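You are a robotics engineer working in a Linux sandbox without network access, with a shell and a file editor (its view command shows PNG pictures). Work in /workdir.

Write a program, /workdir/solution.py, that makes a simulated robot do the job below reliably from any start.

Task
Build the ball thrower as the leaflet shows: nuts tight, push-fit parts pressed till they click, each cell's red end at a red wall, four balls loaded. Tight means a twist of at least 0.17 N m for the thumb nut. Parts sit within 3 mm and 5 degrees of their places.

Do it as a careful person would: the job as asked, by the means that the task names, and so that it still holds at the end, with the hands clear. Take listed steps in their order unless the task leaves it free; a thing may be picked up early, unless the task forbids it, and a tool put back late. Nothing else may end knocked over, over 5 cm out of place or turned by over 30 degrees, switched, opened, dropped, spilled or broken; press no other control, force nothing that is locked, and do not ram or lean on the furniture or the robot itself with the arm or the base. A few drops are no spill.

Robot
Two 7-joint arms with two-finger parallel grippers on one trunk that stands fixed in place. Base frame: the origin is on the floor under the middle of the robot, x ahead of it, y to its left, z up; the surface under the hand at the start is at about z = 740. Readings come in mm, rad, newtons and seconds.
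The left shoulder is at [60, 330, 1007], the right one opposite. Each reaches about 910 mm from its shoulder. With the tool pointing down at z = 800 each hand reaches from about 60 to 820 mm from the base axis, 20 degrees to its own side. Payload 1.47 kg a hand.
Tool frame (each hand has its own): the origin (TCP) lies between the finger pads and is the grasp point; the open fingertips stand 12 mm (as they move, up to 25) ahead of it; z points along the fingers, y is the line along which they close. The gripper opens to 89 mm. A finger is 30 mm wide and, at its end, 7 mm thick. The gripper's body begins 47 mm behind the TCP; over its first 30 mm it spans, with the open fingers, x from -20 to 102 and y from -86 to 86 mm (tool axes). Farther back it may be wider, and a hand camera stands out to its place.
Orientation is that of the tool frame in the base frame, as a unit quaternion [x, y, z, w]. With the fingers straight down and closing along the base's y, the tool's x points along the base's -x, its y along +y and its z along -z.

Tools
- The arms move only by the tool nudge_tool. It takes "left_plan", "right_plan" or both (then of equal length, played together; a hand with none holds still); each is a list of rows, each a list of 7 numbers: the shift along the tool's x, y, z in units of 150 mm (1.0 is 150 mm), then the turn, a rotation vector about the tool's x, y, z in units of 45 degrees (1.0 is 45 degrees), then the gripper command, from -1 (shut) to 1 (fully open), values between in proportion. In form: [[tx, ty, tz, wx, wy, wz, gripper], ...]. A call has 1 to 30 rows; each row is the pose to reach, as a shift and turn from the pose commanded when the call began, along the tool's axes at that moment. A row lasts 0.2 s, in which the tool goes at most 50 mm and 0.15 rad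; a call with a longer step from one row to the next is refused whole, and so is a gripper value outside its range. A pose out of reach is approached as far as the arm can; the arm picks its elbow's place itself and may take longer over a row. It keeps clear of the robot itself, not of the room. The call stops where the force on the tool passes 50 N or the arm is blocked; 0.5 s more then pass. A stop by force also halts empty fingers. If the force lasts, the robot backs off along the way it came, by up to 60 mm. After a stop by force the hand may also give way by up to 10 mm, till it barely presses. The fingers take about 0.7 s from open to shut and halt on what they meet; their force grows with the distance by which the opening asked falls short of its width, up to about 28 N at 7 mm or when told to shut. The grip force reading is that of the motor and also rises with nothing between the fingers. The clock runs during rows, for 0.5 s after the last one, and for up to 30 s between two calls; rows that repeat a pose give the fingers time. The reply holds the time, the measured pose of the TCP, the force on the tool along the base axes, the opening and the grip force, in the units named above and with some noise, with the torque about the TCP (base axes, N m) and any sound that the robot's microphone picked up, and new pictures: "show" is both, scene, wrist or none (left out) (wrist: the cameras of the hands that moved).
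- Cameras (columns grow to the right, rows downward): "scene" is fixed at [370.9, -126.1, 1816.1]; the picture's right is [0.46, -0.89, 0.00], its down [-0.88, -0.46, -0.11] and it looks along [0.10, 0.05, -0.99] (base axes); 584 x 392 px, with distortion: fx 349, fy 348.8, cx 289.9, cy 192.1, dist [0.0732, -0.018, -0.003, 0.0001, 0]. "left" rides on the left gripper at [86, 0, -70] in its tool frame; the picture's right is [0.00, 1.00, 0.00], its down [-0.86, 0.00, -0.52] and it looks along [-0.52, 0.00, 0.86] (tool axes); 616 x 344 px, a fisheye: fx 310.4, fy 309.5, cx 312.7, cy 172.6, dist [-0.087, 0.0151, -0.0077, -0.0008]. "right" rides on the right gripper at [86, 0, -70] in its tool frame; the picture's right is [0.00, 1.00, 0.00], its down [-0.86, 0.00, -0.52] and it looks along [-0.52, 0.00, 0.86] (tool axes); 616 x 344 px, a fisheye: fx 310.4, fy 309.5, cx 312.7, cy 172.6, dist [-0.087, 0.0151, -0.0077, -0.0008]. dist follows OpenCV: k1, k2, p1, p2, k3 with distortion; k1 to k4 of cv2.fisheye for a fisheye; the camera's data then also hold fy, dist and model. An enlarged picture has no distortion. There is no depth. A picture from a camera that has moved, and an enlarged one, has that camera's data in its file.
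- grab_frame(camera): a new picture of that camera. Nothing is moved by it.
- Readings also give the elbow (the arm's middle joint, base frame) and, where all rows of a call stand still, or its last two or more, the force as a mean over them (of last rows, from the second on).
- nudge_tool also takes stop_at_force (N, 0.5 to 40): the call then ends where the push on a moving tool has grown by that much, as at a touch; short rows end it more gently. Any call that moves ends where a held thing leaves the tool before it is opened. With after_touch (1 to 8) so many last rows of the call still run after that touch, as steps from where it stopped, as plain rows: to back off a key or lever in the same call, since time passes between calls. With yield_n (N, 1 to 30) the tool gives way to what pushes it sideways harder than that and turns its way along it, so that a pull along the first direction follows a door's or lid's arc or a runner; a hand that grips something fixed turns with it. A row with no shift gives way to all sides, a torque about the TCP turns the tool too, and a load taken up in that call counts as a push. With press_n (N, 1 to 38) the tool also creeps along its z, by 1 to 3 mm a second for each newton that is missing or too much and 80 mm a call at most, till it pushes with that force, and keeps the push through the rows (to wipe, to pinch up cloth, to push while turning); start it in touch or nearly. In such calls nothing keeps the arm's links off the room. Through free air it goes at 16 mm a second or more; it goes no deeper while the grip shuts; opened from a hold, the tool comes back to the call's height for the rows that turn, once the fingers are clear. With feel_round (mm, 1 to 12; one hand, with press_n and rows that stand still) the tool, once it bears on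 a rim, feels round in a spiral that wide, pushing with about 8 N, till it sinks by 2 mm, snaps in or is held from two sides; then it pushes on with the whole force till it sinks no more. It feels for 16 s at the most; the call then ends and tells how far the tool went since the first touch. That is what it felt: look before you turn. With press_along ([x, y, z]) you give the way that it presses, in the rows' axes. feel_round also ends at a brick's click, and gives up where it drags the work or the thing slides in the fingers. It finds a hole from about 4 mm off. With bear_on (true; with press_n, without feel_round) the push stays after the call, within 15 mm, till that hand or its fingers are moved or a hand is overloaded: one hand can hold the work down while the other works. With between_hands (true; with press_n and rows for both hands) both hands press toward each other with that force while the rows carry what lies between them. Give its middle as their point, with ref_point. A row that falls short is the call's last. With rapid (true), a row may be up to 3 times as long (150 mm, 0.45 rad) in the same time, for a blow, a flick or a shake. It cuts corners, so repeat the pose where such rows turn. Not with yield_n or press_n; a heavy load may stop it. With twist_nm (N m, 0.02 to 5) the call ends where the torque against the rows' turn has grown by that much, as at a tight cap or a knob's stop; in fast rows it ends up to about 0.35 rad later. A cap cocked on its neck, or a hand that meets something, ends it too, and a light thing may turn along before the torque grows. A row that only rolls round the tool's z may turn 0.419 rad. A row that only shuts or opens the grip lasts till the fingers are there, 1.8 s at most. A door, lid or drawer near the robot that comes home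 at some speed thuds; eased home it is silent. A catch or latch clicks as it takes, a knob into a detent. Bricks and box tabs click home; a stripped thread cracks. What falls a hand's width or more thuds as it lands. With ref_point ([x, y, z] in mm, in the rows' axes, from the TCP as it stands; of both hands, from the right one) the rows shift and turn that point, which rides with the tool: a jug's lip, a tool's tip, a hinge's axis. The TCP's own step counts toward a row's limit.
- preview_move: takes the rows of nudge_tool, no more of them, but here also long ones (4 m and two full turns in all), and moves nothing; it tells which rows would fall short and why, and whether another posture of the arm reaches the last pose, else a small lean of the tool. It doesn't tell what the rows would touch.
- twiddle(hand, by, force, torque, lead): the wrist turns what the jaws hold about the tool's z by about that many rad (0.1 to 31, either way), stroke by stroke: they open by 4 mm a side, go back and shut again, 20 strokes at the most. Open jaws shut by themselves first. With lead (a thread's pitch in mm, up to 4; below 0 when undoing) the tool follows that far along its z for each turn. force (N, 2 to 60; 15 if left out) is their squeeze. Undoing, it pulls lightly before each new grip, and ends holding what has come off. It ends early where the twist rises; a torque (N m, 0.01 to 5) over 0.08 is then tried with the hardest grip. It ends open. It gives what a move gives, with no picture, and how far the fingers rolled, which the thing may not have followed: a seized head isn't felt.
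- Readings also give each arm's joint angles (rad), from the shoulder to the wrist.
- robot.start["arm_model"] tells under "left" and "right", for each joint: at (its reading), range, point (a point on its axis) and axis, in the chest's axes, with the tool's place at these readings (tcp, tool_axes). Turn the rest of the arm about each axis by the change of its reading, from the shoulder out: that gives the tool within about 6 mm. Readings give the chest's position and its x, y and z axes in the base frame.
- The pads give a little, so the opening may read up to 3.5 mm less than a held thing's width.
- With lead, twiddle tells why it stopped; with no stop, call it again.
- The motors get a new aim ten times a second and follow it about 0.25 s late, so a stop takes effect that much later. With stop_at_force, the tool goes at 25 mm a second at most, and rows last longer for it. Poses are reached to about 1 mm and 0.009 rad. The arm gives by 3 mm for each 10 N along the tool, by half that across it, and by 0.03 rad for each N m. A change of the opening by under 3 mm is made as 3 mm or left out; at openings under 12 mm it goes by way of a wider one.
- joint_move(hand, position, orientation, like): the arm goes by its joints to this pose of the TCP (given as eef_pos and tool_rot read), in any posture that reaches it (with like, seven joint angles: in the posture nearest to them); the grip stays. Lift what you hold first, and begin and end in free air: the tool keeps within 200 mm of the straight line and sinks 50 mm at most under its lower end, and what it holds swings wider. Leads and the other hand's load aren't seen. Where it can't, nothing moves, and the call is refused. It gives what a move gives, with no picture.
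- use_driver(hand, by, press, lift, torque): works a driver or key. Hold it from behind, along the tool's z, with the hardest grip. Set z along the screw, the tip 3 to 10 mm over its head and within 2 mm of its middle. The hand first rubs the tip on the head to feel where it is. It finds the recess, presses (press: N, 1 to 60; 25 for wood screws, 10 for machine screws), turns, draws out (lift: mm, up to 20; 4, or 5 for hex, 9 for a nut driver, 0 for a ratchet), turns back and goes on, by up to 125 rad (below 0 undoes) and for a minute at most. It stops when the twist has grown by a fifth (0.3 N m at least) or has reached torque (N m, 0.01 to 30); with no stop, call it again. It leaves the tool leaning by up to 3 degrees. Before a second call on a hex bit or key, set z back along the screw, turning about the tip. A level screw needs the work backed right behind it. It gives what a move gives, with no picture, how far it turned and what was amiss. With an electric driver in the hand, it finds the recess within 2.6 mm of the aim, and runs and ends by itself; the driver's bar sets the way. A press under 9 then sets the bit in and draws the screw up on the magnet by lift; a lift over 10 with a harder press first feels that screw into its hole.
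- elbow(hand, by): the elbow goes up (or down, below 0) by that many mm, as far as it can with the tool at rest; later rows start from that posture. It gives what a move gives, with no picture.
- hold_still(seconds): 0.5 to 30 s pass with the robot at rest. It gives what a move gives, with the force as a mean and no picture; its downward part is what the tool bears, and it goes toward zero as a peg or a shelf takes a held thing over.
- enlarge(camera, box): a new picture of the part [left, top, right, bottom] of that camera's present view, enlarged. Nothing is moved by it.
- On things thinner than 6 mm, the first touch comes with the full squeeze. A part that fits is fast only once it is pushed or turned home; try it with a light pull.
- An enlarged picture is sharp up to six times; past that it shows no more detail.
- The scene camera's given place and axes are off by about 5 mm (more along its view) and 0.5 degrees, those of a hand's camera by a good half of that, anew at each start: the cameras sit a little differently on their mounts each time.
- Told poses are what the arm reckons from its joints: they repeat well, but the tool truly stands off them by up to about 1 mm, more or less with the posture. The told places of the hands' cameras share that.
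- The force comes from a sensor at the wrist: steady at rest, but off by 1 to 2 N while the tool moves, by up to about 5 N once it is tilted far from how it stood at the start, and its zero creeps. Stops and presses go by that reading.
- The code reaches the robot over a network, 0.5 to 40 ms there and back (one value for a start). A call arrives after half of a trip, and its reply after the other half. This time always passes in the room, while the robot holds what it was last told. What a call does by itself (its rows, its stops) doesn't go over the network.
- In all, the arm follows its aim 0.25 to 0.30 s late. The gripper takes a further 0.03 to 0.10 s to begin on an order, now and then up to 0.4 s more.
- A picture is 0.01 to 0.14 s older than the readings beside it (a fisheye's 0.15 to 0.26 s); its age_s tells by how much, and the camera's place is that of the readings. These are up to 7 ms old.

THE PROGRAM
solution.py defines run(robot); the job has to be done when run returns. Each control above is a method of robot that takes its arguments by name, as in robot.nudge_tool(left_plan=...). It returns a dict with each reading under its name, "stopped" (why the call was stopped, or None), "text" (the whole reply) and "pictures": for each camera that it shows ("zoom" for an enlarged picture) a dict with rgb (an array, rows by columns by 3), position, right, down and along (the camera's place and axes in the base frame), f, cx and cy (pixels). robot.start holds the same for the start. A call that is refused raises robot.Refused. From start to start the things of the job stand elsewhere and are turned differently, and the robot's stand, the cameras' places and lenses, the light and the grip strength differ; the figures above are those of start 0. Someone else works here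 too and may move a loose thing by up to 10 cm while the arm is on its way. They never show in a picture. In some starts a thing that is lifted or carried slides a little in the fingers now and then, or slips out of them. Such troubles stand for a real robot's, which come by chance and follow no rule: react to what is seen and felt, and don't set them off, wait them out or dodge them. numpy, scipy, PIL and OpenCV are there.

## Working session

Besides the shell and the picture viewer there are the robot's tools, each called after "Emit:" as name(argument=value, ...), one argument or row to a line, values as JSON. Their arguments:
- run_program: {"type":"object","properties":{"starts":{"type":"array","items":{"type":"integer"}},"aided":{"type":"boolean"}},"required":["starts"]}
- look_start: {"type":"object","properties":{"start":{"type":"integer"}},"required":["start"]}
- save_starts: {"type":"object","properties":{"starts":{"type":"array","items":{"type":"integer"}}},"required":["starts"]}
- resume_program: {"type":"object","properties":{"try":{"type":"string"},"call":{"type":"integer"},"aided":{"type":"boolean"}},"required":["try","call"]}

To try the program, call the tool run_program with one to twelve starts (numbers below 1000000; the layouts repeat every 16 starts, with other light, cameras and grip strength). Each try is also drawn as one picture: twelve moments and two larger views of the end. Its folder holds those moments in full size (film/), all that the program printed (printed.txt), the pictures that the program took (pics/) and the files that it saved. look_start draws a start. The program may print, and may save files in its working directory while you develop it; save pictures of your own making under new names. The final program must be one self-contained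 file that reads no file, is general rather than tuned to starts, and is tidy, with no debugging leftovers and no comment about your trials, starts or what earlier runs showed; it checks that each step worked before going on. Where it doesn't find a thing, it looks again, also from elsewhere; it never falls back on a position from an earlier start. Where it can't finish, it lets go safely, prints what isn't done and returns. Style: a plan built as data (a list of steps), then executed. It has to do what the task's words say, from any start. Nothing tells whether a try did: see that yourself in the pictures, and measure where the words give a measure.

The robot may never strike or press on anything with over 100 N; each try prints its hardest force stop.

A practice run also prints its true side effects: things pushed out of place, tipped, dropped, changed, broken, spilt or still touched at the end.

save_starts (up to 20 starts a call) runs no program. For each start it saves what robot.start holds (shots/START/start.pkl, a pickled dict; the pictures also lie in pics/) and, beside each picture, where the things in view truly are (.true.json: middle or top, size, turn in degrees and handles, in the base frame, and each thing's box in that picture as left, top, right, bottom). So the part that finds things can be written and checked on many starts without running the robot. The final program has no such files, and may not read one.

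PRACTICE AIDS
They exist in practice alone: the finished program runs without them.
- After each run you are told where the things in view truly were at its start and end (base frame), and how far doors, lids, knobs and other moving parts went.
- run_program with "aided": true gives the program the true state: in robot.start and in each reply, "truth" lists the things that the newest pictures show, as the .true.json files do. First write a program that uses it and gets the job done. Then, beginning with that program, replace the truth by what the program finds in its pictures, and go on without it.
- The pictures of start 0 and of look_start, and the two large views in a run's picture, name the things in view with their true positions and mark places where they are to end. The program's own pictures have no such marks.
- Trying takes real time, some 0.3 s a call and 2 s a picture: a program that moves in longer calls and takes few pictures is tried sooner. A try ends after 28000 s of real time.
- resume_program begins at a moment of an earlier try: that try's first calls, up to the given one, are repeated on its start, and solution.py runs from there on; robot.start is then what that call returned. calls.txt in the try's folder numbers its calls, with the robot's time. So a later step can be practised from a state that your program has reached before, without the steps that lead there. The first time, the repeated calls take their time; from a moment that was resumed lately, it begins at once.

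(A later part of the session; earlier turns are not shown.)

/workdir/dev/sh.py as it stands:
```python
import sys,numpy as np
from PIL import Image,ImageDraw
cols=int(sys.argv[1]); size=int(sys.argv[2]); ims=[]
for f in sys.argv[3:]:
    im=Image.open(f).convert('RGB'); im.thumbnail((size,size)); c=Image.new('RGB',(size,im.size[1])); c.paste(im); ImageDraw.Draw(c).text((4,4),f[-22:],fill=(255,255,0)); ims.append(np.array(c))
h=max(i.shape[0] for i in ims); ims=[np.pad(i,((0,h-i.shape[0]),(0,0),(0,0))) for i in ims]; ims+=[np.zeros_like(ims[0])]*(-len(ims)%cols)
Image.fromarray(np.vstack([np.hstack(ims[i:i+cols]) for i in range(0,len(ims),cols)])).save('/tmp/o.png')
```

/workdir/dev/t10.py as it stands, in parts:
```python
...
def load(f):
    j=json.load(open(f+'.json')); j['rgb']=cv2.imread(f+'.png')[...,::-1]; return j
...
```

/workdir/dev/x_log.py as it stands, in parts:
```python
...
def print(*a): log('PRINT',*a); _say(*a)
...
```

Emit:
run_program(
  starts=[240,241,242,243,244,245],
)

```text
start 240: the program ran to its end; ended at 975 s after 549 calls; force stops 0; side effects: none; picture: runs/045_start240/film.png
truly, at the start (base frame, mm): thrower base middle [514.0, -47.0, 781.0], turned -88.0 degrees; clamp plate middle [554.0, -216.0, 760.0], turned 2.0 degrees; motor middle [514.0, 123.0, 781.0], turned -88.0 degrees; spacer middle [449.0, 121.0, 764.0], turned -88.0 degrees; motor middle [512.0, 183.0, 781.0], turned -88.0 degrees; spacer middle [447.0, 176.0, 764.0], turned -88.0 degrees; practice ball middle [589.0, 276.0, 768.0], turned -88.0 degrees; practice ball middle [591.0, 206.0, 768.0], turned -88.0 degrees; practice ball middle [659.0, 278.0, 768.0], turned -88.0 degrees; practice ball middle [661.0, 208.0, 768.0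], turned -88.0 degrees; thumb nut middle [450.0, 242.0, 755.0], turned -88.0 degrees; flywheel middle [676.0, -287.0, 759.0], turned -88.0 degrees; lithium cell middle [469.0, -378.0, 757.0], turned -88.0 degrees; thumb nut middle [449.0, 302.0, 755.0], turned -88.0 degrees; flywheel middle [679.0, -377.0, 759.0], turned -88.0 degrees; lithium cell middle [524.0, -377.0, 757.0], turned -88.0 degrees
truly, at the end (base frame, mm): thrower base middle [505.0, -50.0, 781.0], turned -91.0 degrees; clamp plate middle [455.0, -48.0, 800.0], turned 89.0 degrees; motor middle [456.0, -1.0, 799.0], turned -105.0 degrees; spacer middle [453.0, -144.0, 782.0], turned -116.0 degrees; motor middle [454.0, -96.0, 799.0], turned -102.0 degrees; spacer middle [457.0, 47.0, 782.0], turned -109.0 degrees; practice ball middle [512.0, -51.0, 826.0], turned -120.0 degrees; practice ball middle [511.0, -49.0, 866.0], turned -123.0 degrees; practice ball middle [511.0, -51.0, 906.0], turned 135.0 degrees; practice ball middle [511.0, -49.0, 946.0], turned -120.0 degrees; thumb nut middle [453.0, -145.0, 810.0], turned -117.0 degrees; flywheel middle [454.0, -96.0, 826.0], turned -78.0 degrees; lithium cell middle [523.0, 28.0, 777.0], turned -91.0 degrees; thumb nut middle [457.0, 47.0, 810.0], turned -158.0 degrees; flywheel middle [456.0, -1.0, 826.0], turned -56.0 degrees; lithium cell middle [563.0, 27.0, 777.0], turned -91.0 degrees
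left motor: done
right motor: done
left spacer: done
right spacer: done
clamp plate: done
left thumb nut: tightened with 0.30 N m
left thumb nut: done
right thumb nut: tightened with 0.30 N m
right thumb nut: done
left flywheel: done
right flywheel: done
front cell: done
back cell: done
control board: done
knob: done
servo: done
feeder: done
tube: done
first ball: done
second ball: done
third ball: done
fourth ball: done
The thrower is built and loaded.

start 241: the program ran to its end; ended at 1074 s after 599 calls; force stops 0; side effects: none; picture: runs/045_start241/film.png
truly, at the start (base frame, mm): thrower base middle [606.0, 25.0, 781.0], turned -90.0 degrees; clamp plate middle [642.0, -145.0, 760.0], turned 0.0 degrees; motor middle [610.0, 195.0, 781.0], turned -90.0 degrees; spacer middle [545.0, 195.0, 764.0], turned -90.0 degrees; motor middle [610.0, 255.0, 781.0], turned -90.0 degrees; spacer middle [545.0, 250.0, 764.0], turned -90.0 degrees; practice ball middle [689.0, 345.0, 768.0], turned -90.0 degrees; practice ball middle [690.0, 275.0, 768.0], turned -90.0 degrees; practice ball middle [759.0, 346.0, 768.0], turned -90.0 degrees; practice ball middle [760.0, 276.0, 768.0], turned -90.0 degrees; thumb nut middle [550.0, 315.0, 755.0], turned -90.0 degrees; flywheel middle [762.0, -219.0, 759.0], turned -90.0 degrees; lithium cell middle [552.0, -305.0, 757.0], turned -90.0 degrees; thumb nut middle [549.0, 375.0, 755.0], turned -90.0 degrees; flywheel middle [762.0, -309.0, 759.0], turned -90.0 degrees; lithium cell middle [607.0, -305.0, 757.0], turned -90.0 degrees
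truly, at the end (base frame, mm): thrower base middle [605.0, 23.0, 781.0], turned -88.0 degrees; clamp plate middle [555.0, 22.0, 800.0], turned 93.0 degrees; motor middle [553.0, 69.0, 799.0], turned -83.0 degrees; spacer middle [558.0, -75.0, 782.0], turned -110.0 degrees; motor middle [557.0, -26.0, 799.0], turned -146.0 degrees; practice ball middle [613.0, 22.0, 826.0], turned -121.0 degrees; practice ball middle [610.0, 24.0, 866.0], turned 161.0 degrees; practice ball middle [612.0, 23.0, 906.0], turned -124.0 degrees; practice ball middle [611.0, 25.0, 946.0], turned -102.0 degrees; thumb nut middle [551.0, 117.0, 810.0], turned -135.0 degrees; flywheel middle [557.0, -26.0, 826.0], turned -76.0 degrees; lithium cell middle [617.0, 102.0, 777.0], turned -88.0 degrees; thumb nut middle [559.0, -75.0, 810.0], turned -161.0 degrees; flywheel middle [553.0, 69.0, 826.0], turned -63.0 degrees; lithium cell middle [658.0, 104.0, 777.0], turned -88.0 degrees; ball chute middle [610.0, 24.0, 816.0], turned -87.0 degrees
left motor: done
right motor: done
left spacer: done
right spacer: done
clamp plate: done
left thumb nut: tightened with 0.29 N m
left thumb nut: done
right thumb nut: tightened with 0.29 N m
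right thumb nut: done
left flywheel: done
right flywheel: done
front cell: done
back cell: done
control board: no click was heard, so its height has to tell
control board: done
knob: done
servo: done
feeder: done
tube: done
first ball: done
second ball: done
third ball: done
fourth ball: done
The thrower is built and loaded.

start 242: the program ran to its end; ended at 1169 s after 633 calls; force stops 0; side effects: mk ball0 on the floor; picture: runs/045_start242/film.png
truly, at the start (base frame, mm): thrower base middle [520.0, 28.0, 781.0], turned -91.0 degrees; clamp plate middle [550.0, -143.0, 760.0], turned -1.0 degrees; motor middle [529.0, 198.0, 781.0], turned -91.0 degrees; spacer middle [464.0, 200.0, 764.0], turned -91.0 degrees; motor middle [531.0, 258.0, 781.0], turned -91.0 degrees; spacer middle [466.0, 255.0, 764.0], turned -91.0 degrees; practice ball middle [613.0, 346.0, 768.0], turned -91.0 degrees; practice ball middle [611.0, 276.0, 768.0], turned -91.0 degrees; practice ball middle [683.0, 344.0, 768.0], turned -91.0 degrees; practice ball middle [681.0, 274.0, 768.0], turned -91.0 degrees; thumb nut middle [473.0, 320.0, 755.0], turned -91.0 degrees; flywheel middle [668.0, -221.0, 759.0], turned -91.0 degrees; lithium cell middle [456.0, -300.0, 757.0], turned -91.0 degrees; thumb nut middle [474.0, 380.0, 755.0], turned -91.0 degrees; flywheel middle [666.0, -311.0, 759.0], turned -91.0 degrees; lithium cell middle [511.0, -302.0, 757.0], turned -91.0 degrees
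truly, at the end (base frame, mm): thrower base middle [514.0, 31.0, 781.0], turned -92.0 degrees; clamp plate middle [464.0, 32.0, 800.0], turned 88.0 degrees; motor middle [465.0, 80.0, 799.0], turned -89.0 degrees; spacer middle [461.0, -64.0, 782.0], turned -122.0 degrees; motor middle [462.0, -15.0, 799.0], turned -146.0 degrees; spacer middle [467.0, 128.0, 782.0], turned -111.0 degrees; practice ball middle [522.0, 30.0, 826.0], turned -102.0 degrees; practice ball middle [519.0, 32.0, 866.0], turned -71.0 degrees; practice ball middle [521.0, 30.0, 906.0], turned -123.0 degrees; thumb nut middle [467.0, 129.0, 810.0], turned -152.0 degrees; flywheel middle [462.0, -15.0, 826.0], turned -83.0 degrees; lithium cell middle [532.0, 109.0, 777.0], turned -92.0 degrees; thumb nut middle [461.0, -63.0, 810.0], turned -143.0 degrees; flywheel middle [465.0, 80.0, 826.0], turned -75.0 degrees; lithium cell middle [572.0, 108.0, 777.0], turned -92.0 degrees; ball chute middle [519.0, 31.0, 816.0], turned -92.0 degrees
left motor: done
right motor: done
left spacer: done
right spacer: done
clamp plate: done
left thumb nut: tightened with 0.36 N m
left thumb nut: done
right thumb nut: the left hand did not arrive (stopped in row 16 (left hand): the held thing left the tool; the commanded pose is now the measured one)
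right thumb nut: tightened with 0.38 N m
right thumb nut: done
left flywheel: done
right flywheel: done
front cell: done
back cell: done
control board: done
knob: done
servo: done
feeder: done
tube: done
first ball: it is not to be seen in the thrower
first ball: done
second ball: done
third ball: done
no ball is to be seen
Not done: fourth ball

start 243: the program ran to its end; ended at 984 s after 566 calls; force stops 0; side effects: none; picture: runs/045_start243/film.png
truly, at the start (base frame, mm): thrower base middle [541.0, -1.0, 781.0], turned -97.0 degrees; clamp plate middle [556.0, -174.0, 760.0], turned -7.0 degrees; motor middle [566.0, 167.0, 781.0], turned -97.0 degrees; spacer middle [502.0, 174.0, 764.0], turned -97.0 degrees; motor middle [573.0, 226.0, 781.0], turned -97.0 degrees; spacer middle [508.0, 229.0, 764.0], turned -97.0 degrees; practice ball middle [663.0, 306.0, 768.0], turned -97.0 degrees; practice ball middle [655.0, 237.0, 768.0], turned -97.0 degrees; practice ball middle [733.0, 298.0, 768.0], turned -97.0 degrees; practice ball middle [725.0, 228.0, 768.0], turned -97.0 degrees; thumb nut middle [521.0, 293.0, 755.0], turned -97.0 degrees; flywheel middle [666.0, -263.0, 759.0], turned -97.0 degrees; lithium cell middle [447.0, -323.0, 757.0], turned -97.0 degrees; thumb nut middle [528.0, 353.0, 755.0], turned -97.0 degrees; flywheel middle [655.0, -352.0, 759.0], turned -97.0 degrees; lithium cell middle [502.0, -329.0, 757.0], turned -97.0 degrees
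truly, at the end (base frame, mm): thrower base middle [530.0, -6.0, 781.0], turned -100.0 degrees; clamp plate middle [481.0, 3.0, 800.0], turned 80.0 degrees; motor middle [472.0, -44.0, 799.0], turned -111.0 degrees; spacer middle [463.0, -92.0, 782.0], turned -127.0 degrees; motor middle [489.0, 50.0, 799.0], turned -133.0 degrees; spacer middle [499.0, 97.0, 782.0], turned -124.0 degrees; practice ball middle [535.0, -8.0, 866.0], turned 63.0 degrees; practice ball middle [538.0, -6.0, 826.0], turned -119.0 degrees; practice ball middle [534.0, -7.0, 946.0], turned -123.0 degrees; practice ball middle [537.0, -7.0, 906.0], turned -122.0 degrees; thumb nut middle [498.0, 98.0, 810.0], turned -152.0 degrees; flywheel middle [472.0, -44.0, 826.0], turned -87.0 degrees; lithium cell middle [560.0, 68.0, 777.0], turned -101.0 degrees; thumb nut middle [463.0, -91.0, 810.0], turned -170.0 degrees; flywheel middle [489.0, 50.0, 826.0], turned -79.0 degrees; lithium cell middle [599.0, 61.0, 777.0], turned -100.0 degrees
left motor: the left hand did not arrive (stopped in row 4 (left hand): the held thing left the tool; the commanded pose is now the measured one)
left motor: done
right motor: done
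left spacer: done
right spacer: done
clamp plate: done
left thumb nut: tightened with 0.34 N m
left thumb nut: done
right thumb nut: tightened with 0.30 N m
right thumb nut: done
left flywheel: done
right flywheel: done
front cell: done
back cell: done
control board: done
knob: done
servo: done
feeder: done
tube: done
first ball: done
second ball: done
third ball: done
fourth ball: done
The thrower is built and loaded.

start 244: the program ran to its end; ended at 1137 s after 607 calls; force stops 0; side effects: none; picture: runs/045_start244/film.png
truly, at the start (base frame, mm): thrower base middle [612.0, -89.0, 781.0], turned -86.0 degrees; clamp plate middle [658.0, -257.0, 760.0], turned 4.0 degrees; motor middle [606.0, 81.0, 781.0], turned -86.0 degrees; spacer middle [541.0, 76.0, 764.0], turned -86.0 degrees; motor middle [603.0, 140.0, 781.0], turned -86.0 degrees; spacer middle [538.0, 131.0, 764.0], turned -86.0 degrees; practice ball middle [677.0, 235.0, 768.0], turned -86.0 degrees; practice ball middle [681.0, 166.0, 768.0], turned -86.0 degrees; practice ball middle [747.0, 240.0, 768.0], turned -86.0 degrees; practice ball middle [751.0, 170.0, 768.0], turned -86.0 degrees; thumb nut middle [539.0, 197.0, 755.0], turned -86.0 degrees; flywheel middle [782.0, -324.0, 759.0], turned -86.0 degrees; lithium cell middle [578.0, -422.0, 757.0], turned -86.0 degrees; thumb nut middle [535.0, 256.0, 755.0], turned -86.0 degrees; flywheel middle [788.0, -414.0, 759.0], turned -86.0 degrees; lithium cell middle [633.0, -419.0, 757.0], turned -86.0 degrees
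truly, at the end (base frame, mm): thrower base middle [599.0, -99.0, 781.0], turned -91.0 degrees; clamp plate middle [549.0, -99.0, 800.0], turned 89.0 degrees; motor middle [550.0, -51.0, 799.0], turned -104.0 degrees; spacer middle [548.0, -194.0, 782.0], turned -130.0 degrees; motor middle [548.0, -146.0, 799.0], turned -95.0 degrees; spacer middle [551.0, -1.0, 782.0], turned -109.0 degrees; practice ball middle [606.0, -98.0, 826.0], turned -11.0 degrees; practice ball middle [605.0, -100.0, 866.0], turned -12.0 degrees; practice ball middle [605.0, -100.0, 946.0], turned -90.0 degrees; practice ball middle [606.0, -98.0, 906.0], turned 13.0 degrees; thumb nut middle [548.0, -194.0, 810.0], turned -168.0 degrees; flywheel middle [550.0, -51.0, 826.0], turned -80.0 degrees; lithium cell middle [617.0, -21.0, 778.0], turned -91.0 degrees; thumb nut middle [551.0, -2.0, 810.0], turned -153.0 degrees; flywheel middle [548.0, -146.0, 826.0], turned -96.0 degrees; lithium cell middle [657.0, -22.0, 777.0], turned -91.0 degrees
left motor: done
right motor: done
left spacer: done
right spacer: the spacer is not where it was
right spacer: done
clamp plate: done
left thumb nut: tightened with 0.31 N m
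left thumb nut: done
right thumb nut: tightened with 0.34 N m
right thumb nut: done
left flywheel: done
right flywheel: done
front cell: done
back cell: done
control board: done
knob: done
servo: done
feeder: done
tube: done
first ball: done
second ball: done
third ball: done
fourth ball: done
The thrower is built and loaded.

start 245: the program ran to its end; ended at 819 s after 457 calls; force stops 0; side effects: mk cell0 on the floor; picture: runs/045_start245/film.png
truly, at the start (base frame, mm): thrower base middle [561.0, 156.0, 781.0], turned -89.0 degrees; clamp plate middle [600.0, -13.0, 760.0], turned 1.0 degrees; motor middle [562.0, 326.0, 781.0], turned -89.0 degrees; spacer middle [497.0, 324.0, 764.0], turned -89.0 degrees; motor middle [560.0, 386.0, 781.0], turned -89.0 degrees; spacer middle [496.0, 379.0, 764.0], turned -89.0 degrees; practice ball middle [638.0, 478.0, 768.0], turned -89.0 degrees; practice ball middle [640.0, 408.0, 768.0], turned -89.0 degrees; practice ball middle [708.0, 479.0, 768.0], turned -89.0 degrees; practice ball middle [710.0, 409.0, 768.0], turned -89.0 degrees; thumb nut middle [499.0, 444.0, 755.0], turned -89.0 degrees; flywheel middle [722.0, -85.0, 759.0], turned -89.0 degrees; lithium cell middle [515.0, -176.0, 757.0], turned -89.0 degrees; thumb nut middle [497.0, 504.0, 755.0], turned -89.0 degrees; flywheel middle [725.0, -175.0, 759.0], turned -89.0 degrees; lithium cell middle [570.0, -174.0, 757.0], turned -89.0 degrees
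truly, at the end (base frame, mm): thrower base middle [557.0, 156.0, 781.0], turned -89.0 degrees; clamp plate middle [507.0, 155.0, 800.0], turned 91.0 degrees; spacer middle [508.0, 60.0, 782.0], turned -131.0 degrees; practice ball middle [638.0, 478.0, 768.0], turned -89.0 degrees; practice ball middle [640.0, 408.0, 768.0], turned -89.0 degrees; practice ball middle [708.0, 479.0, 768.0], turned -89.0 degrees; practice ball middle [710.0, 409.0, 768.0], turned -89.0 degrees; thumb nut middle [506.0, 252.0, 810.0], turned 159.0 degrees; flywheel middle [508.0, 108.0, 826.0], turned -79.0 degrees; lithium cell middle [179.0, -458.0, 9.0], turned 118.0 degrees; thumb nut middle [509.0, 60.0, 810.0], turned -164.0 degrees; flywheel middle [506.0, 203.0, 826.0], turned -68.0 degrees; lithium cell middle [572.0, 235.0, 777.0], turned -90.0 degrees; ball chute middle [641.0, 333.0, 798.0], turned -89.0 degrees; hopper tube middle [724.0, 245.0, 808.0], turned -89.0 degrees; feed servo middle [512.0, -92.0, 763.0], turned -89.0 degrees
left motor: done
right motor: done
left spacer: done
right spacer: done
clamp plate: done
left thumb nut: tightened with 0.39 N m
left thumb nut: done
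right thumb nut: tightened with 0.29 N m
right thumb nut: done
left flywheel: done
right flywheel: done
front cell: the left hand did not arrive (stopped in row 7 (left hand): the held thing left the tool; the commanded pose is now the measured one)
front cell: done
no cell is to be seen
Not done: back cell, control board, knob, servo, feeder, tube, first ball, second ball, third ball, fourth ball
```

```bash
cd /workdir; nproc; ls runs/045_start242 runs/045_start242/pics | head -20; ls runs/045_start242/pics | wc -l; grep -n -i "thud\|left the tool\|heard" runs/045_start242/calls.txt | cut -c1-220 | tail; echo; sed -n 1,3p runs/045_start242/calls.txt | cut -c1-300; grep -n -i "thud\|left the tool\|heard" runs/045_start245/calls.txt | cut -c1-220 | tail
```

```text
2
runs/045_start242:
calls.txt
film
film.png
pics
printed.txt
solution.py

runs/045_start242/pics:
000_left.json
000_left.png
000_right.json
000_right.png
000_scene.json
000_scene.png
002_left.json
002_left.png
004_right.json
004_right.png
009_left.json
378

1 2.6 s joint_move
2 2.6 s grab_frame
3 4.1 s joint_move
```

View /workdir/runs/045_start242/film.png

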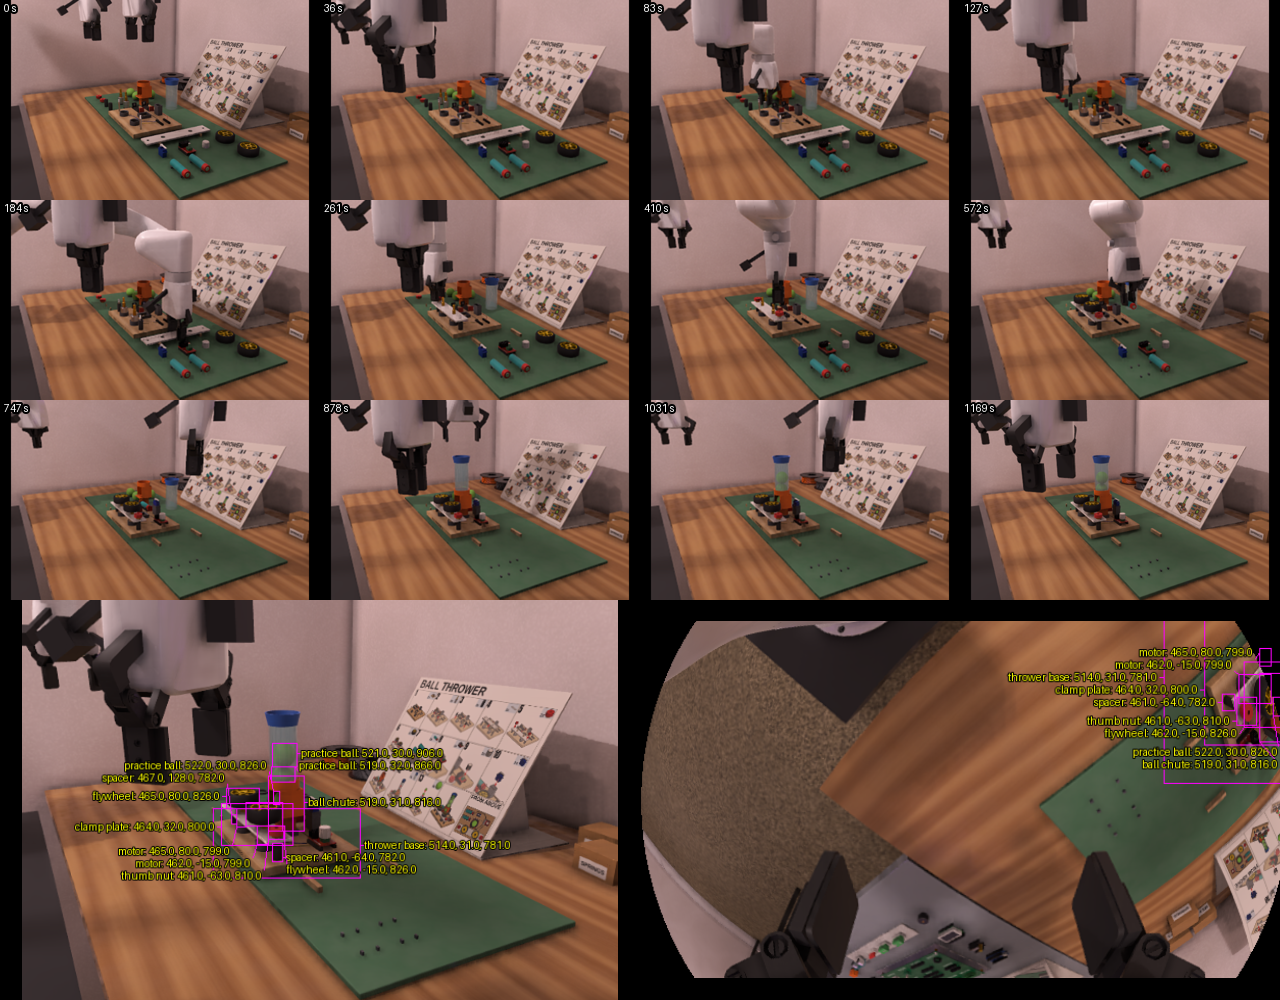

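View /workdir/runs/045_start245/film.png

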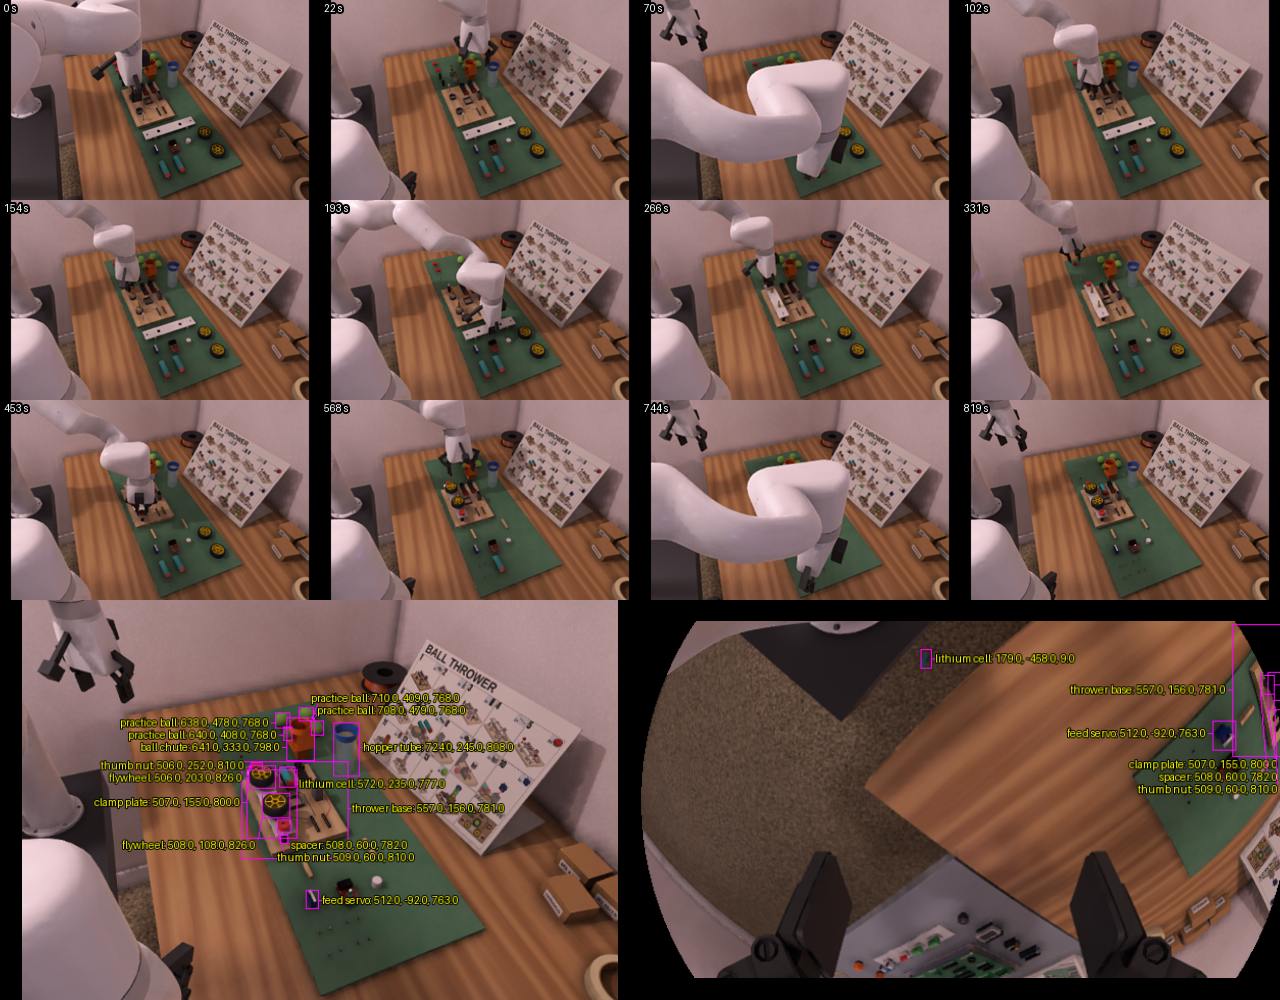

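```bash
cd /workdir; python3 - <<'E'
import json,glob,os
for run,lo,hi in (('045_start242',860,975),('045_start245',520,600)):
    print(run)
    calls={}
    for l in open(f'runs/{run}/calls.txt'):
        w=l.split(); calls[int(w[0])]=(float(w[1]),l.strip())
    for k,(t,l) in calls.items():
        if lo<=t<=hi:
            f=glob.glob(f'runs/{run}/pics/{k:03d}_*.json')
            s=''
            if f:
                j=json.load(open(f[0])); s=os.path.basename(f[0])+' '+str([round(v) for v in j['position']])
            print(l[:150],s)
E
sed -n 1,142p src/27_kinds.py
```

```text
045_start242
494 861.3 s nudge_tool 
495 861.3 s grab_frame 
496 867.3 s nudge_tool 
497 873.9 s nudge_tool 
498 873.9 s grab_frame 498_zoom.json [515, -58, 976]
499 877.7 s nudge_tool 
500 880.4 s nudge_tool 500_zoom.json [444, -14, 985]
501 880.5 s grab_frame 
502 884.4 s nudge_tool 
503 886.4 s nudge_tool 
504 886.4 s grab_frame 
505 890.7 s nudge_tool 
506 897.2 s nudge_tool 
507 898.6 s nudge_tool 507_zoom.json [444, -13, 995]
508 898.6 s grab_frame 
509 898.8 s enlarge 509_left.json [625, 47, 970]
510 901.4 s nudge_tool 510_zoom.json [625, 47, 970]
511 902.9 s nudge_tool 
512 903.0 s enlarge 
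513 909.9 s nudge_tool 513_zoom.json [625, 47, 943]
514 913.3 s nudge_tool 
515 913.3 s enlarge 515_zoom.json [456, -30, 1071]
516 914.8 s nudge_tool 
517 915.8 s nudge_tool 
518 917.3 s nudge_tool 
519 920.6 s nudge_tool 
520 922.5 s nudge_tool 
521 922.6 s grab_frame 521_zoom.json [455, -30, 1088]
522 928.5 s nudge_tool 
523 928.6 s grab_frame 523_zoom.json [444, -13, 1096]
524 928.7 s enlarge 
525 931.3 s nudge_tool 
526 933.0 s nudge_tool 
527 933.1 s enlarge 
528 940.1 s nudge_tool 
529 944.5 s nudge_tool 529_zoom.json [444, -11, 1104]
530 944.5 s enlarge 
531 946.0 s nudge_tool 
532 947.0 s nudge_tool 532_left.json [352, 29, 1028]
533 948.5 s nudge_tool 
534 952.4 s nudge_tool 534_left.json [590, 262, 895]
535 952.4 s grab_frame 535_zoom.json [590, 262, 895]
536 958.1 s nudge_tool 
537 958.1 s grab_frame 
538 958.3 s enlarge 538_zoom.json [591, 261, 855]
539 960.9 s nudge_tool 
540 962.6 s nudge_tool 
541 962.6 s enlarge 541_zoom.json [456, -28, 1083]
542 969.6 s nudge_tool 
543 974.4 s nudge_tool 
544 974.5 s enlarge 
045_start245
317 526.6 s nudge_tool 
318 526.6 s enlarge 
319 528.3 s nudge_tool 
320 531.2 s nudge_tool 
321 533.2 s nudge_tool 
322 535.1 s nudge_tool 
323 536.1 s nudge_tool 
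324 537.6 s nudge_tool 
325 537.6 s enlarge 325_zoom.json [579, 109, 934]
326 544.0 s nudge_tool 
327 544.7 s joint_move 
328 546.5 s joint_move 
329 549.0 s joint_move 
330 556.0 s nudge_tool 
331 556.0 s grab_frame 
332 556.1 s enlarge 
333 558.0 s nudge_tool 333_right.json [687, -101, 875]
334 559.2 s nudge_tool 334_zoom.json [687, -101, 875]
335 559.2 s enlarge 
336 561.5 s nudge_tool 336_right.json [629, -108, 874]
337 562.6 s nudge_tool 337_zoom.json [629, -108, 874]
338 567.8 s nudge_tool 
339 567.8 s grab_frame 
340 568.7 s enlarge 340_zoom.json [629, -108, 845]
341 570.5 s enlarge 
342 572.1 s enlarge 
343 576.8 s nudge_tool 343_zoom.json [446, 263, 940]
344 577.6 s joint_move 
345 579.5 s joint_move 
346 582.1 s joint_move 
347 586.0 s nudge_tool 
348 586.0 s grab_frame 
349 591.4 s nudge_tool 
350 591.4 s grab_frame 
351 597.5 s nudge_tool 
352 598.3 s joint_move 352_zoom.json [444, 262, 944]
@dataclass(frozen=True)
class Grip:
    """The pads close on the point along one of the part's axes, width apart; their tips pass it by one of depths."""
    width: float
    point: tuple
    depths: tuple
    axis: str = "y"


@dataclass(eq=False)
class Kind:
    """A kind of part. Its first grip is the one to fit it with; the others serve to shift it or stand it up."""
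    name: str
    shape: Shape
    colour: int
    usual: float               # the share of its edges that a good picture bears out
    grips: tuple = ()
    period: float = 0          # the turn about its z after which it looks the same; 0 if it is round
    reversible: bool = False   # whether it looks the same upside down
    shut: float = 0            # the opening asked of the fingers to grip it; a full squeeze would crack a hollow ball

    @property
    def upright(self):
        """How it is turned in the thrower, against the base."""
        return turn(Y, 90) if self is CELL else np.eye(3)

    @property
    def coloured(self):
        """The middle of the skin that has its main colour."""
        return self.shape.points[self.shape.colours == self.colour].mean(0)

    def tilt(self, R):
        """How far that turn tips it from how it is in the thrower (degrees)."""
        tilt = abs(angle_between(R[2], Z) - angle_between(self.upright[2], Z))
        return 0.0 if self is BALL else min(tilt, 180 - tilt) if self.reversible else tilt

    def likenesses(self, pose):
        """The poses in which it looks as it does at this one; of a round part, those in which its y is about level."""
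        spins = np.arange(0, 360, self.period or 15)
        if not self.period and abs(pose.R[2, 2]) < 0.99:
            spins = spins + np.degrees(np.arctan2(pose.R[2, 1], pose.R[2, 0]))
        poses = [pose * Pose(R=turn(Z, spin)) for spin in spins]
        poses = [each for each in poses if self.period or abs(each.R[2, 1]) < 0.25]
        return poses + [each * self.reversal for each in poses if self.reversible]

    @property
    def reversal(self):
        return Pose(2 * self.shape.middle * Z, turn(X, 180))

    def nearest(self, pose, other):
        """Of the poses in which it looks as it does at pose, the one nearest to the other."""
        if self.reversible and pose.R[:, 2] @ other.R[:, 2] < 0:
            pose = pose * self.reversal
        R = pose.R.T @ other.R
        spin = np.degrees(np.arctan2(R[1, 0] - R[0, 1], R[0, 0] + R[1, 1]))
        return pose * Pose(R=R if self is BALL else turn(Z, spin - wrap(spin, self.period) if self.period else spin))


CHOCKS = chocks_shape()
PEG = Shape().lathe([(2.7, 0), (2.7, 11)], WOOD).done()
BASE = Kind("base", base_shape(), WOOD, 0.52, period=360)
PLATE = Kind("clamp plate", plate_shape(), WHITE, 0.7,
             (Grip(42, (0, 0, 2.5), (7, 4, 1.2)), Grip(42, (25, 0, 2.5), (4, 1.2)), Grip(42, (60, 0, 2.5), (4, 1.2))), 180, True)
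FEEDER = Kind("feeder", feeder_shape(), ORANGE, 0.6,
              (Grip(54, (0, 0, 91), (10, 6)), Grip(54, (0, 0, 91), (10, 6), "x"), Grip(50, (0, 3, 60), (10, 0), "x"),
               Grip(30, (0, 0, 18), (10, 3)), Grip(30, (0, 0, 18), (10, 3), "x")), 360)
TUBE = Kind("tube", tube_shape(), BLUE, 0.68,
            (Grip(58, (0, 0, 117.5), (14, 10, 6)), Grip(47, (0, 0, 75), (10, 6)), Grip(47, (0, 0, 50), (10, 6)),
             Grip(47, (0, 0, 25), (10, 6))))
WHEEL = Kind("flywheel", wheel_shape(), YELLOW, 0.5,
             (Grip(56, (0, 0, 10.8), (7.5, 4, 1, -3)), Grip(21.6, (0, 0, 10.8), (-6, -14), "z")), reversible=True)
BALL = Kind("ball", ball_shape(), LIME, 0.7, (Grip(40, (0, 0, 0), (8, 5)),), shut=30)
CELL = Kind("cell", cell_shape(), TEAL, 0.7,
            (Grip(18.3, (0, 0, 0), (6, 3, 1.5)), Grip(18.3, (0, 0, 15), (6, 3)), Grip(18.3, (0, 0, -15), (6, 3)),
             Grip(18.3, (0, 0, 30), (6, 3)), Grip(18.3, (0, 0, -30), (6, 3)), Grip(64.2, (0, 0, 0), (5, 1), "z")))
BOARD = Kind("control board", board_shape(), RED, 0.5, (Grip(30, (0, 0, 9), (2,)), Grip(46, (0, 0, 9), (6, 3), "x"),
                                                        Grip(30, (0, 0, 9), (6, -4))), 360)
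MOTOR = Kind("motor", motor_shape(), YELLOW, 0.52,
             (Grip(24, (0, 0, 22), (8, 5, 2)), Grip(24, (0, 0, 10), (5, 2)), Grip(11, (0, 0, 44), (6, 3)),
              Grip(67, (0, 0, 33.5), (6, 3), "z")))
SERVO = Kind("servo", servo_shape(), BLUE, 0.55,
             (Grip(12, (-2, 0, 21), (3.5, 1)), Grip(12, (0, 0, 13), (5, 1, -3)), Grip(32, (0, 0, 17), (5, 1, -3), "x"),
              Grip(23, (0, 0, 6), (2, -2), "x"), Grip(30.7, (-5.5, 0, 15.3), (4, 1), "z")), 360)
NUT = Kind("thumb nut", nut_shape(), RED, 0.65,
           (Grip(25, (0, 0, 9.7), (6, 3, 1, -1)), Grip(14.75, (0, 0, 7.4), (5, 0), "z")))
KNOB = Kind("knob", knob_shape(), WHITE, 0.5,
            (Grip(19.1, (0, 0, 11), (6, 3, 0)), Grip(19.1, (0, 0, 7), (3, 0, -2)), Grip(17, (0, 0, 8.5), (5, 1), "z")))
SPACER = Kind("spacer", spacer_shape(), DARK, 0.66,
              (Grip(15, (0, 0, 22), (10, 5, 2)), Grip(15, (0, 0, 15.6), (5, 2)), Grip(15, (0, 0, 29), (5, 2)),
               Grip(31.2, (0, 0, 15.6), (5, 1), "z")), reversible=True)
KINDS = (BASE, PLATE, FEEDER, TUBE, WHEEL, BALL, CELL, BOARD, MOTOR, SERVO, NUT, KNOB, SPACER)  # the largest first


# ---------------------------------------------------------------- the leaflet

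@dataclass(eq=False)
class Step:
    """One part to fit, and its place on the base."""
    name: str
    kind: Kind
    place: tuple
    finish: str          # how it gets home: it rests, is screwed, is pushed in the grip, is pressed by the fingertips, or drops
    entry: float = 0     # how far over its place it first meets its seat
    inside: float = 15   # below this height it has found its way in
    top: tuple = ()      # where fingertips can press on it: x and z from its place, and how far apart they are
    fall: float = 0      # how far over its place it is let go

    @property
    def seat(self):
        return Pose(self.place, self.kind.upright)

    @property
    def handover(self):
        return self.seat.raised(self.fall)


TIGHT = 0.28   # N m, with some to spare over what the thumb nuts need

PLAN = [
    Step("left motor", MOTOR, (-47.5, -50, DECK), "rest", 12, 3),
    Step("right motor", MOTOR, (47.5, -50, DECK), "rest", 12, 3),
    Step("left spacer", SPACER, (-96, -50, DECK), "rest", 47, 3),
    Step("right spacer", SPACER, (96, -50, DECK), "rest", 47, 3),
    Step("clamp plate", PLATE, (0, -50, 49), "rest", 36, 2.5),
    Step("left thumb nut", NUT, (-96, -50, 54), "screw", 11, 8.3),
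    Step("right thumb nut", NUT, (96, -50, 54), "screw", 11, 8.3),
    Step("left flywheel", WHEEL, (-47.5, -50, 67), "push", 18, 8, (0, 21.6, 36)),
    Step("right flywheel", WHEEL, (47.5, -50, 67), "push", 18, 8, (0, 21.6, 36)),
    Step("front cell", CELL, (-78, 16, 29), "push", 17, 7.5, (0, 9.2, 0)),
    Step("back cell", CELL, (-78, 56, 29), "push", 17, 7.5, (0, 9.2, 0)),
    Step("control board", BOARD, (78, 38, DECK), "push", 6, 3.5, (10, 30.4, 0)),
    Step("knob", KNOB, (88, 38, 36.5), "push", 12, 6, (0, 17, 0)),
    Step("servo", SERVO, (0, 61.5, 44.8), "push", 7.5, 4, (-2, 30.7, 0)),
    Step("feeder", FEEDER, (0, 6, DECK), "press", 9, 5, (0, 99.4, 43)),
    Step("tube", TUBE, (0, 6, 107.9), "press", 10, 6, (0, 119.5, 46)),
    Step("first ball", BALL, (0, 6, 77), "drop", fall=162),
    Step("second ball", BALL, (0, 6, 117), "drop", fall=122),
    Step("third ball", BALL, (0, 6, 157), "drop", fall=82),
    Step("fourth ball", BALL, (0, 6, 197), "drop", fall=42),
]
```

```bash
cd /workdir; export OMP_NUM_THREADS=1; ls runs/045_start242/pics/*.png | awk -F/ '{print $NF}' | awk -F_ '$1>=500 && $1<=570' | tr '\n' ' '; echo; ls runs/045_start245/pics/*.png | awk -F/ '{print $NF}' | awk -F_ '$1>=330 && $1<=385' | tr '\n' ' '; python3 dev/sh.py 4 400 $(ls runs/045_start242/pics/*.png | awk -F/ '{split($NF,a,"_"); if (a[1]>=529 && a[1]<=562) print}'); cp /tmp/o.png /tmp/o242.png; python3 dev/sh.py 4 400 $(ls runs/045_start245/pics/*.png | awk -F/ '{split($NF,a,"_"); if (a[1]>=355 && a[1]<=378) print}'); cp /tmp/o.png /tmp/o245.png
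```

```text
500_zoom.png 507_zoom.png 509_left.png 510_zoom.png 513_zoom.png 515_zoom.png 521_zoom.png 523_zoom.png 529_zoom.png 532_left.png 534_left.png 535_zoom.png 538_zoom.png 541_zoom.png 546_left.png 549_left.png 553_left.png 556_left.png 560_left.png 561_zoom.png 564_zoom.png 567_zoom.png 
333_right.png 334_zoom.png 336_right.png 337_zoom.png 340_zoom.png 343_zoom.png 352_zoom.png 354_right.png 355_zoom.png 358_zoom.png 360_zoom.png 368_zoom.png 374_left.png 375_zoom.png 378_zoom.png 383_left.png 384_zoom.png 385_zoom.png 
```

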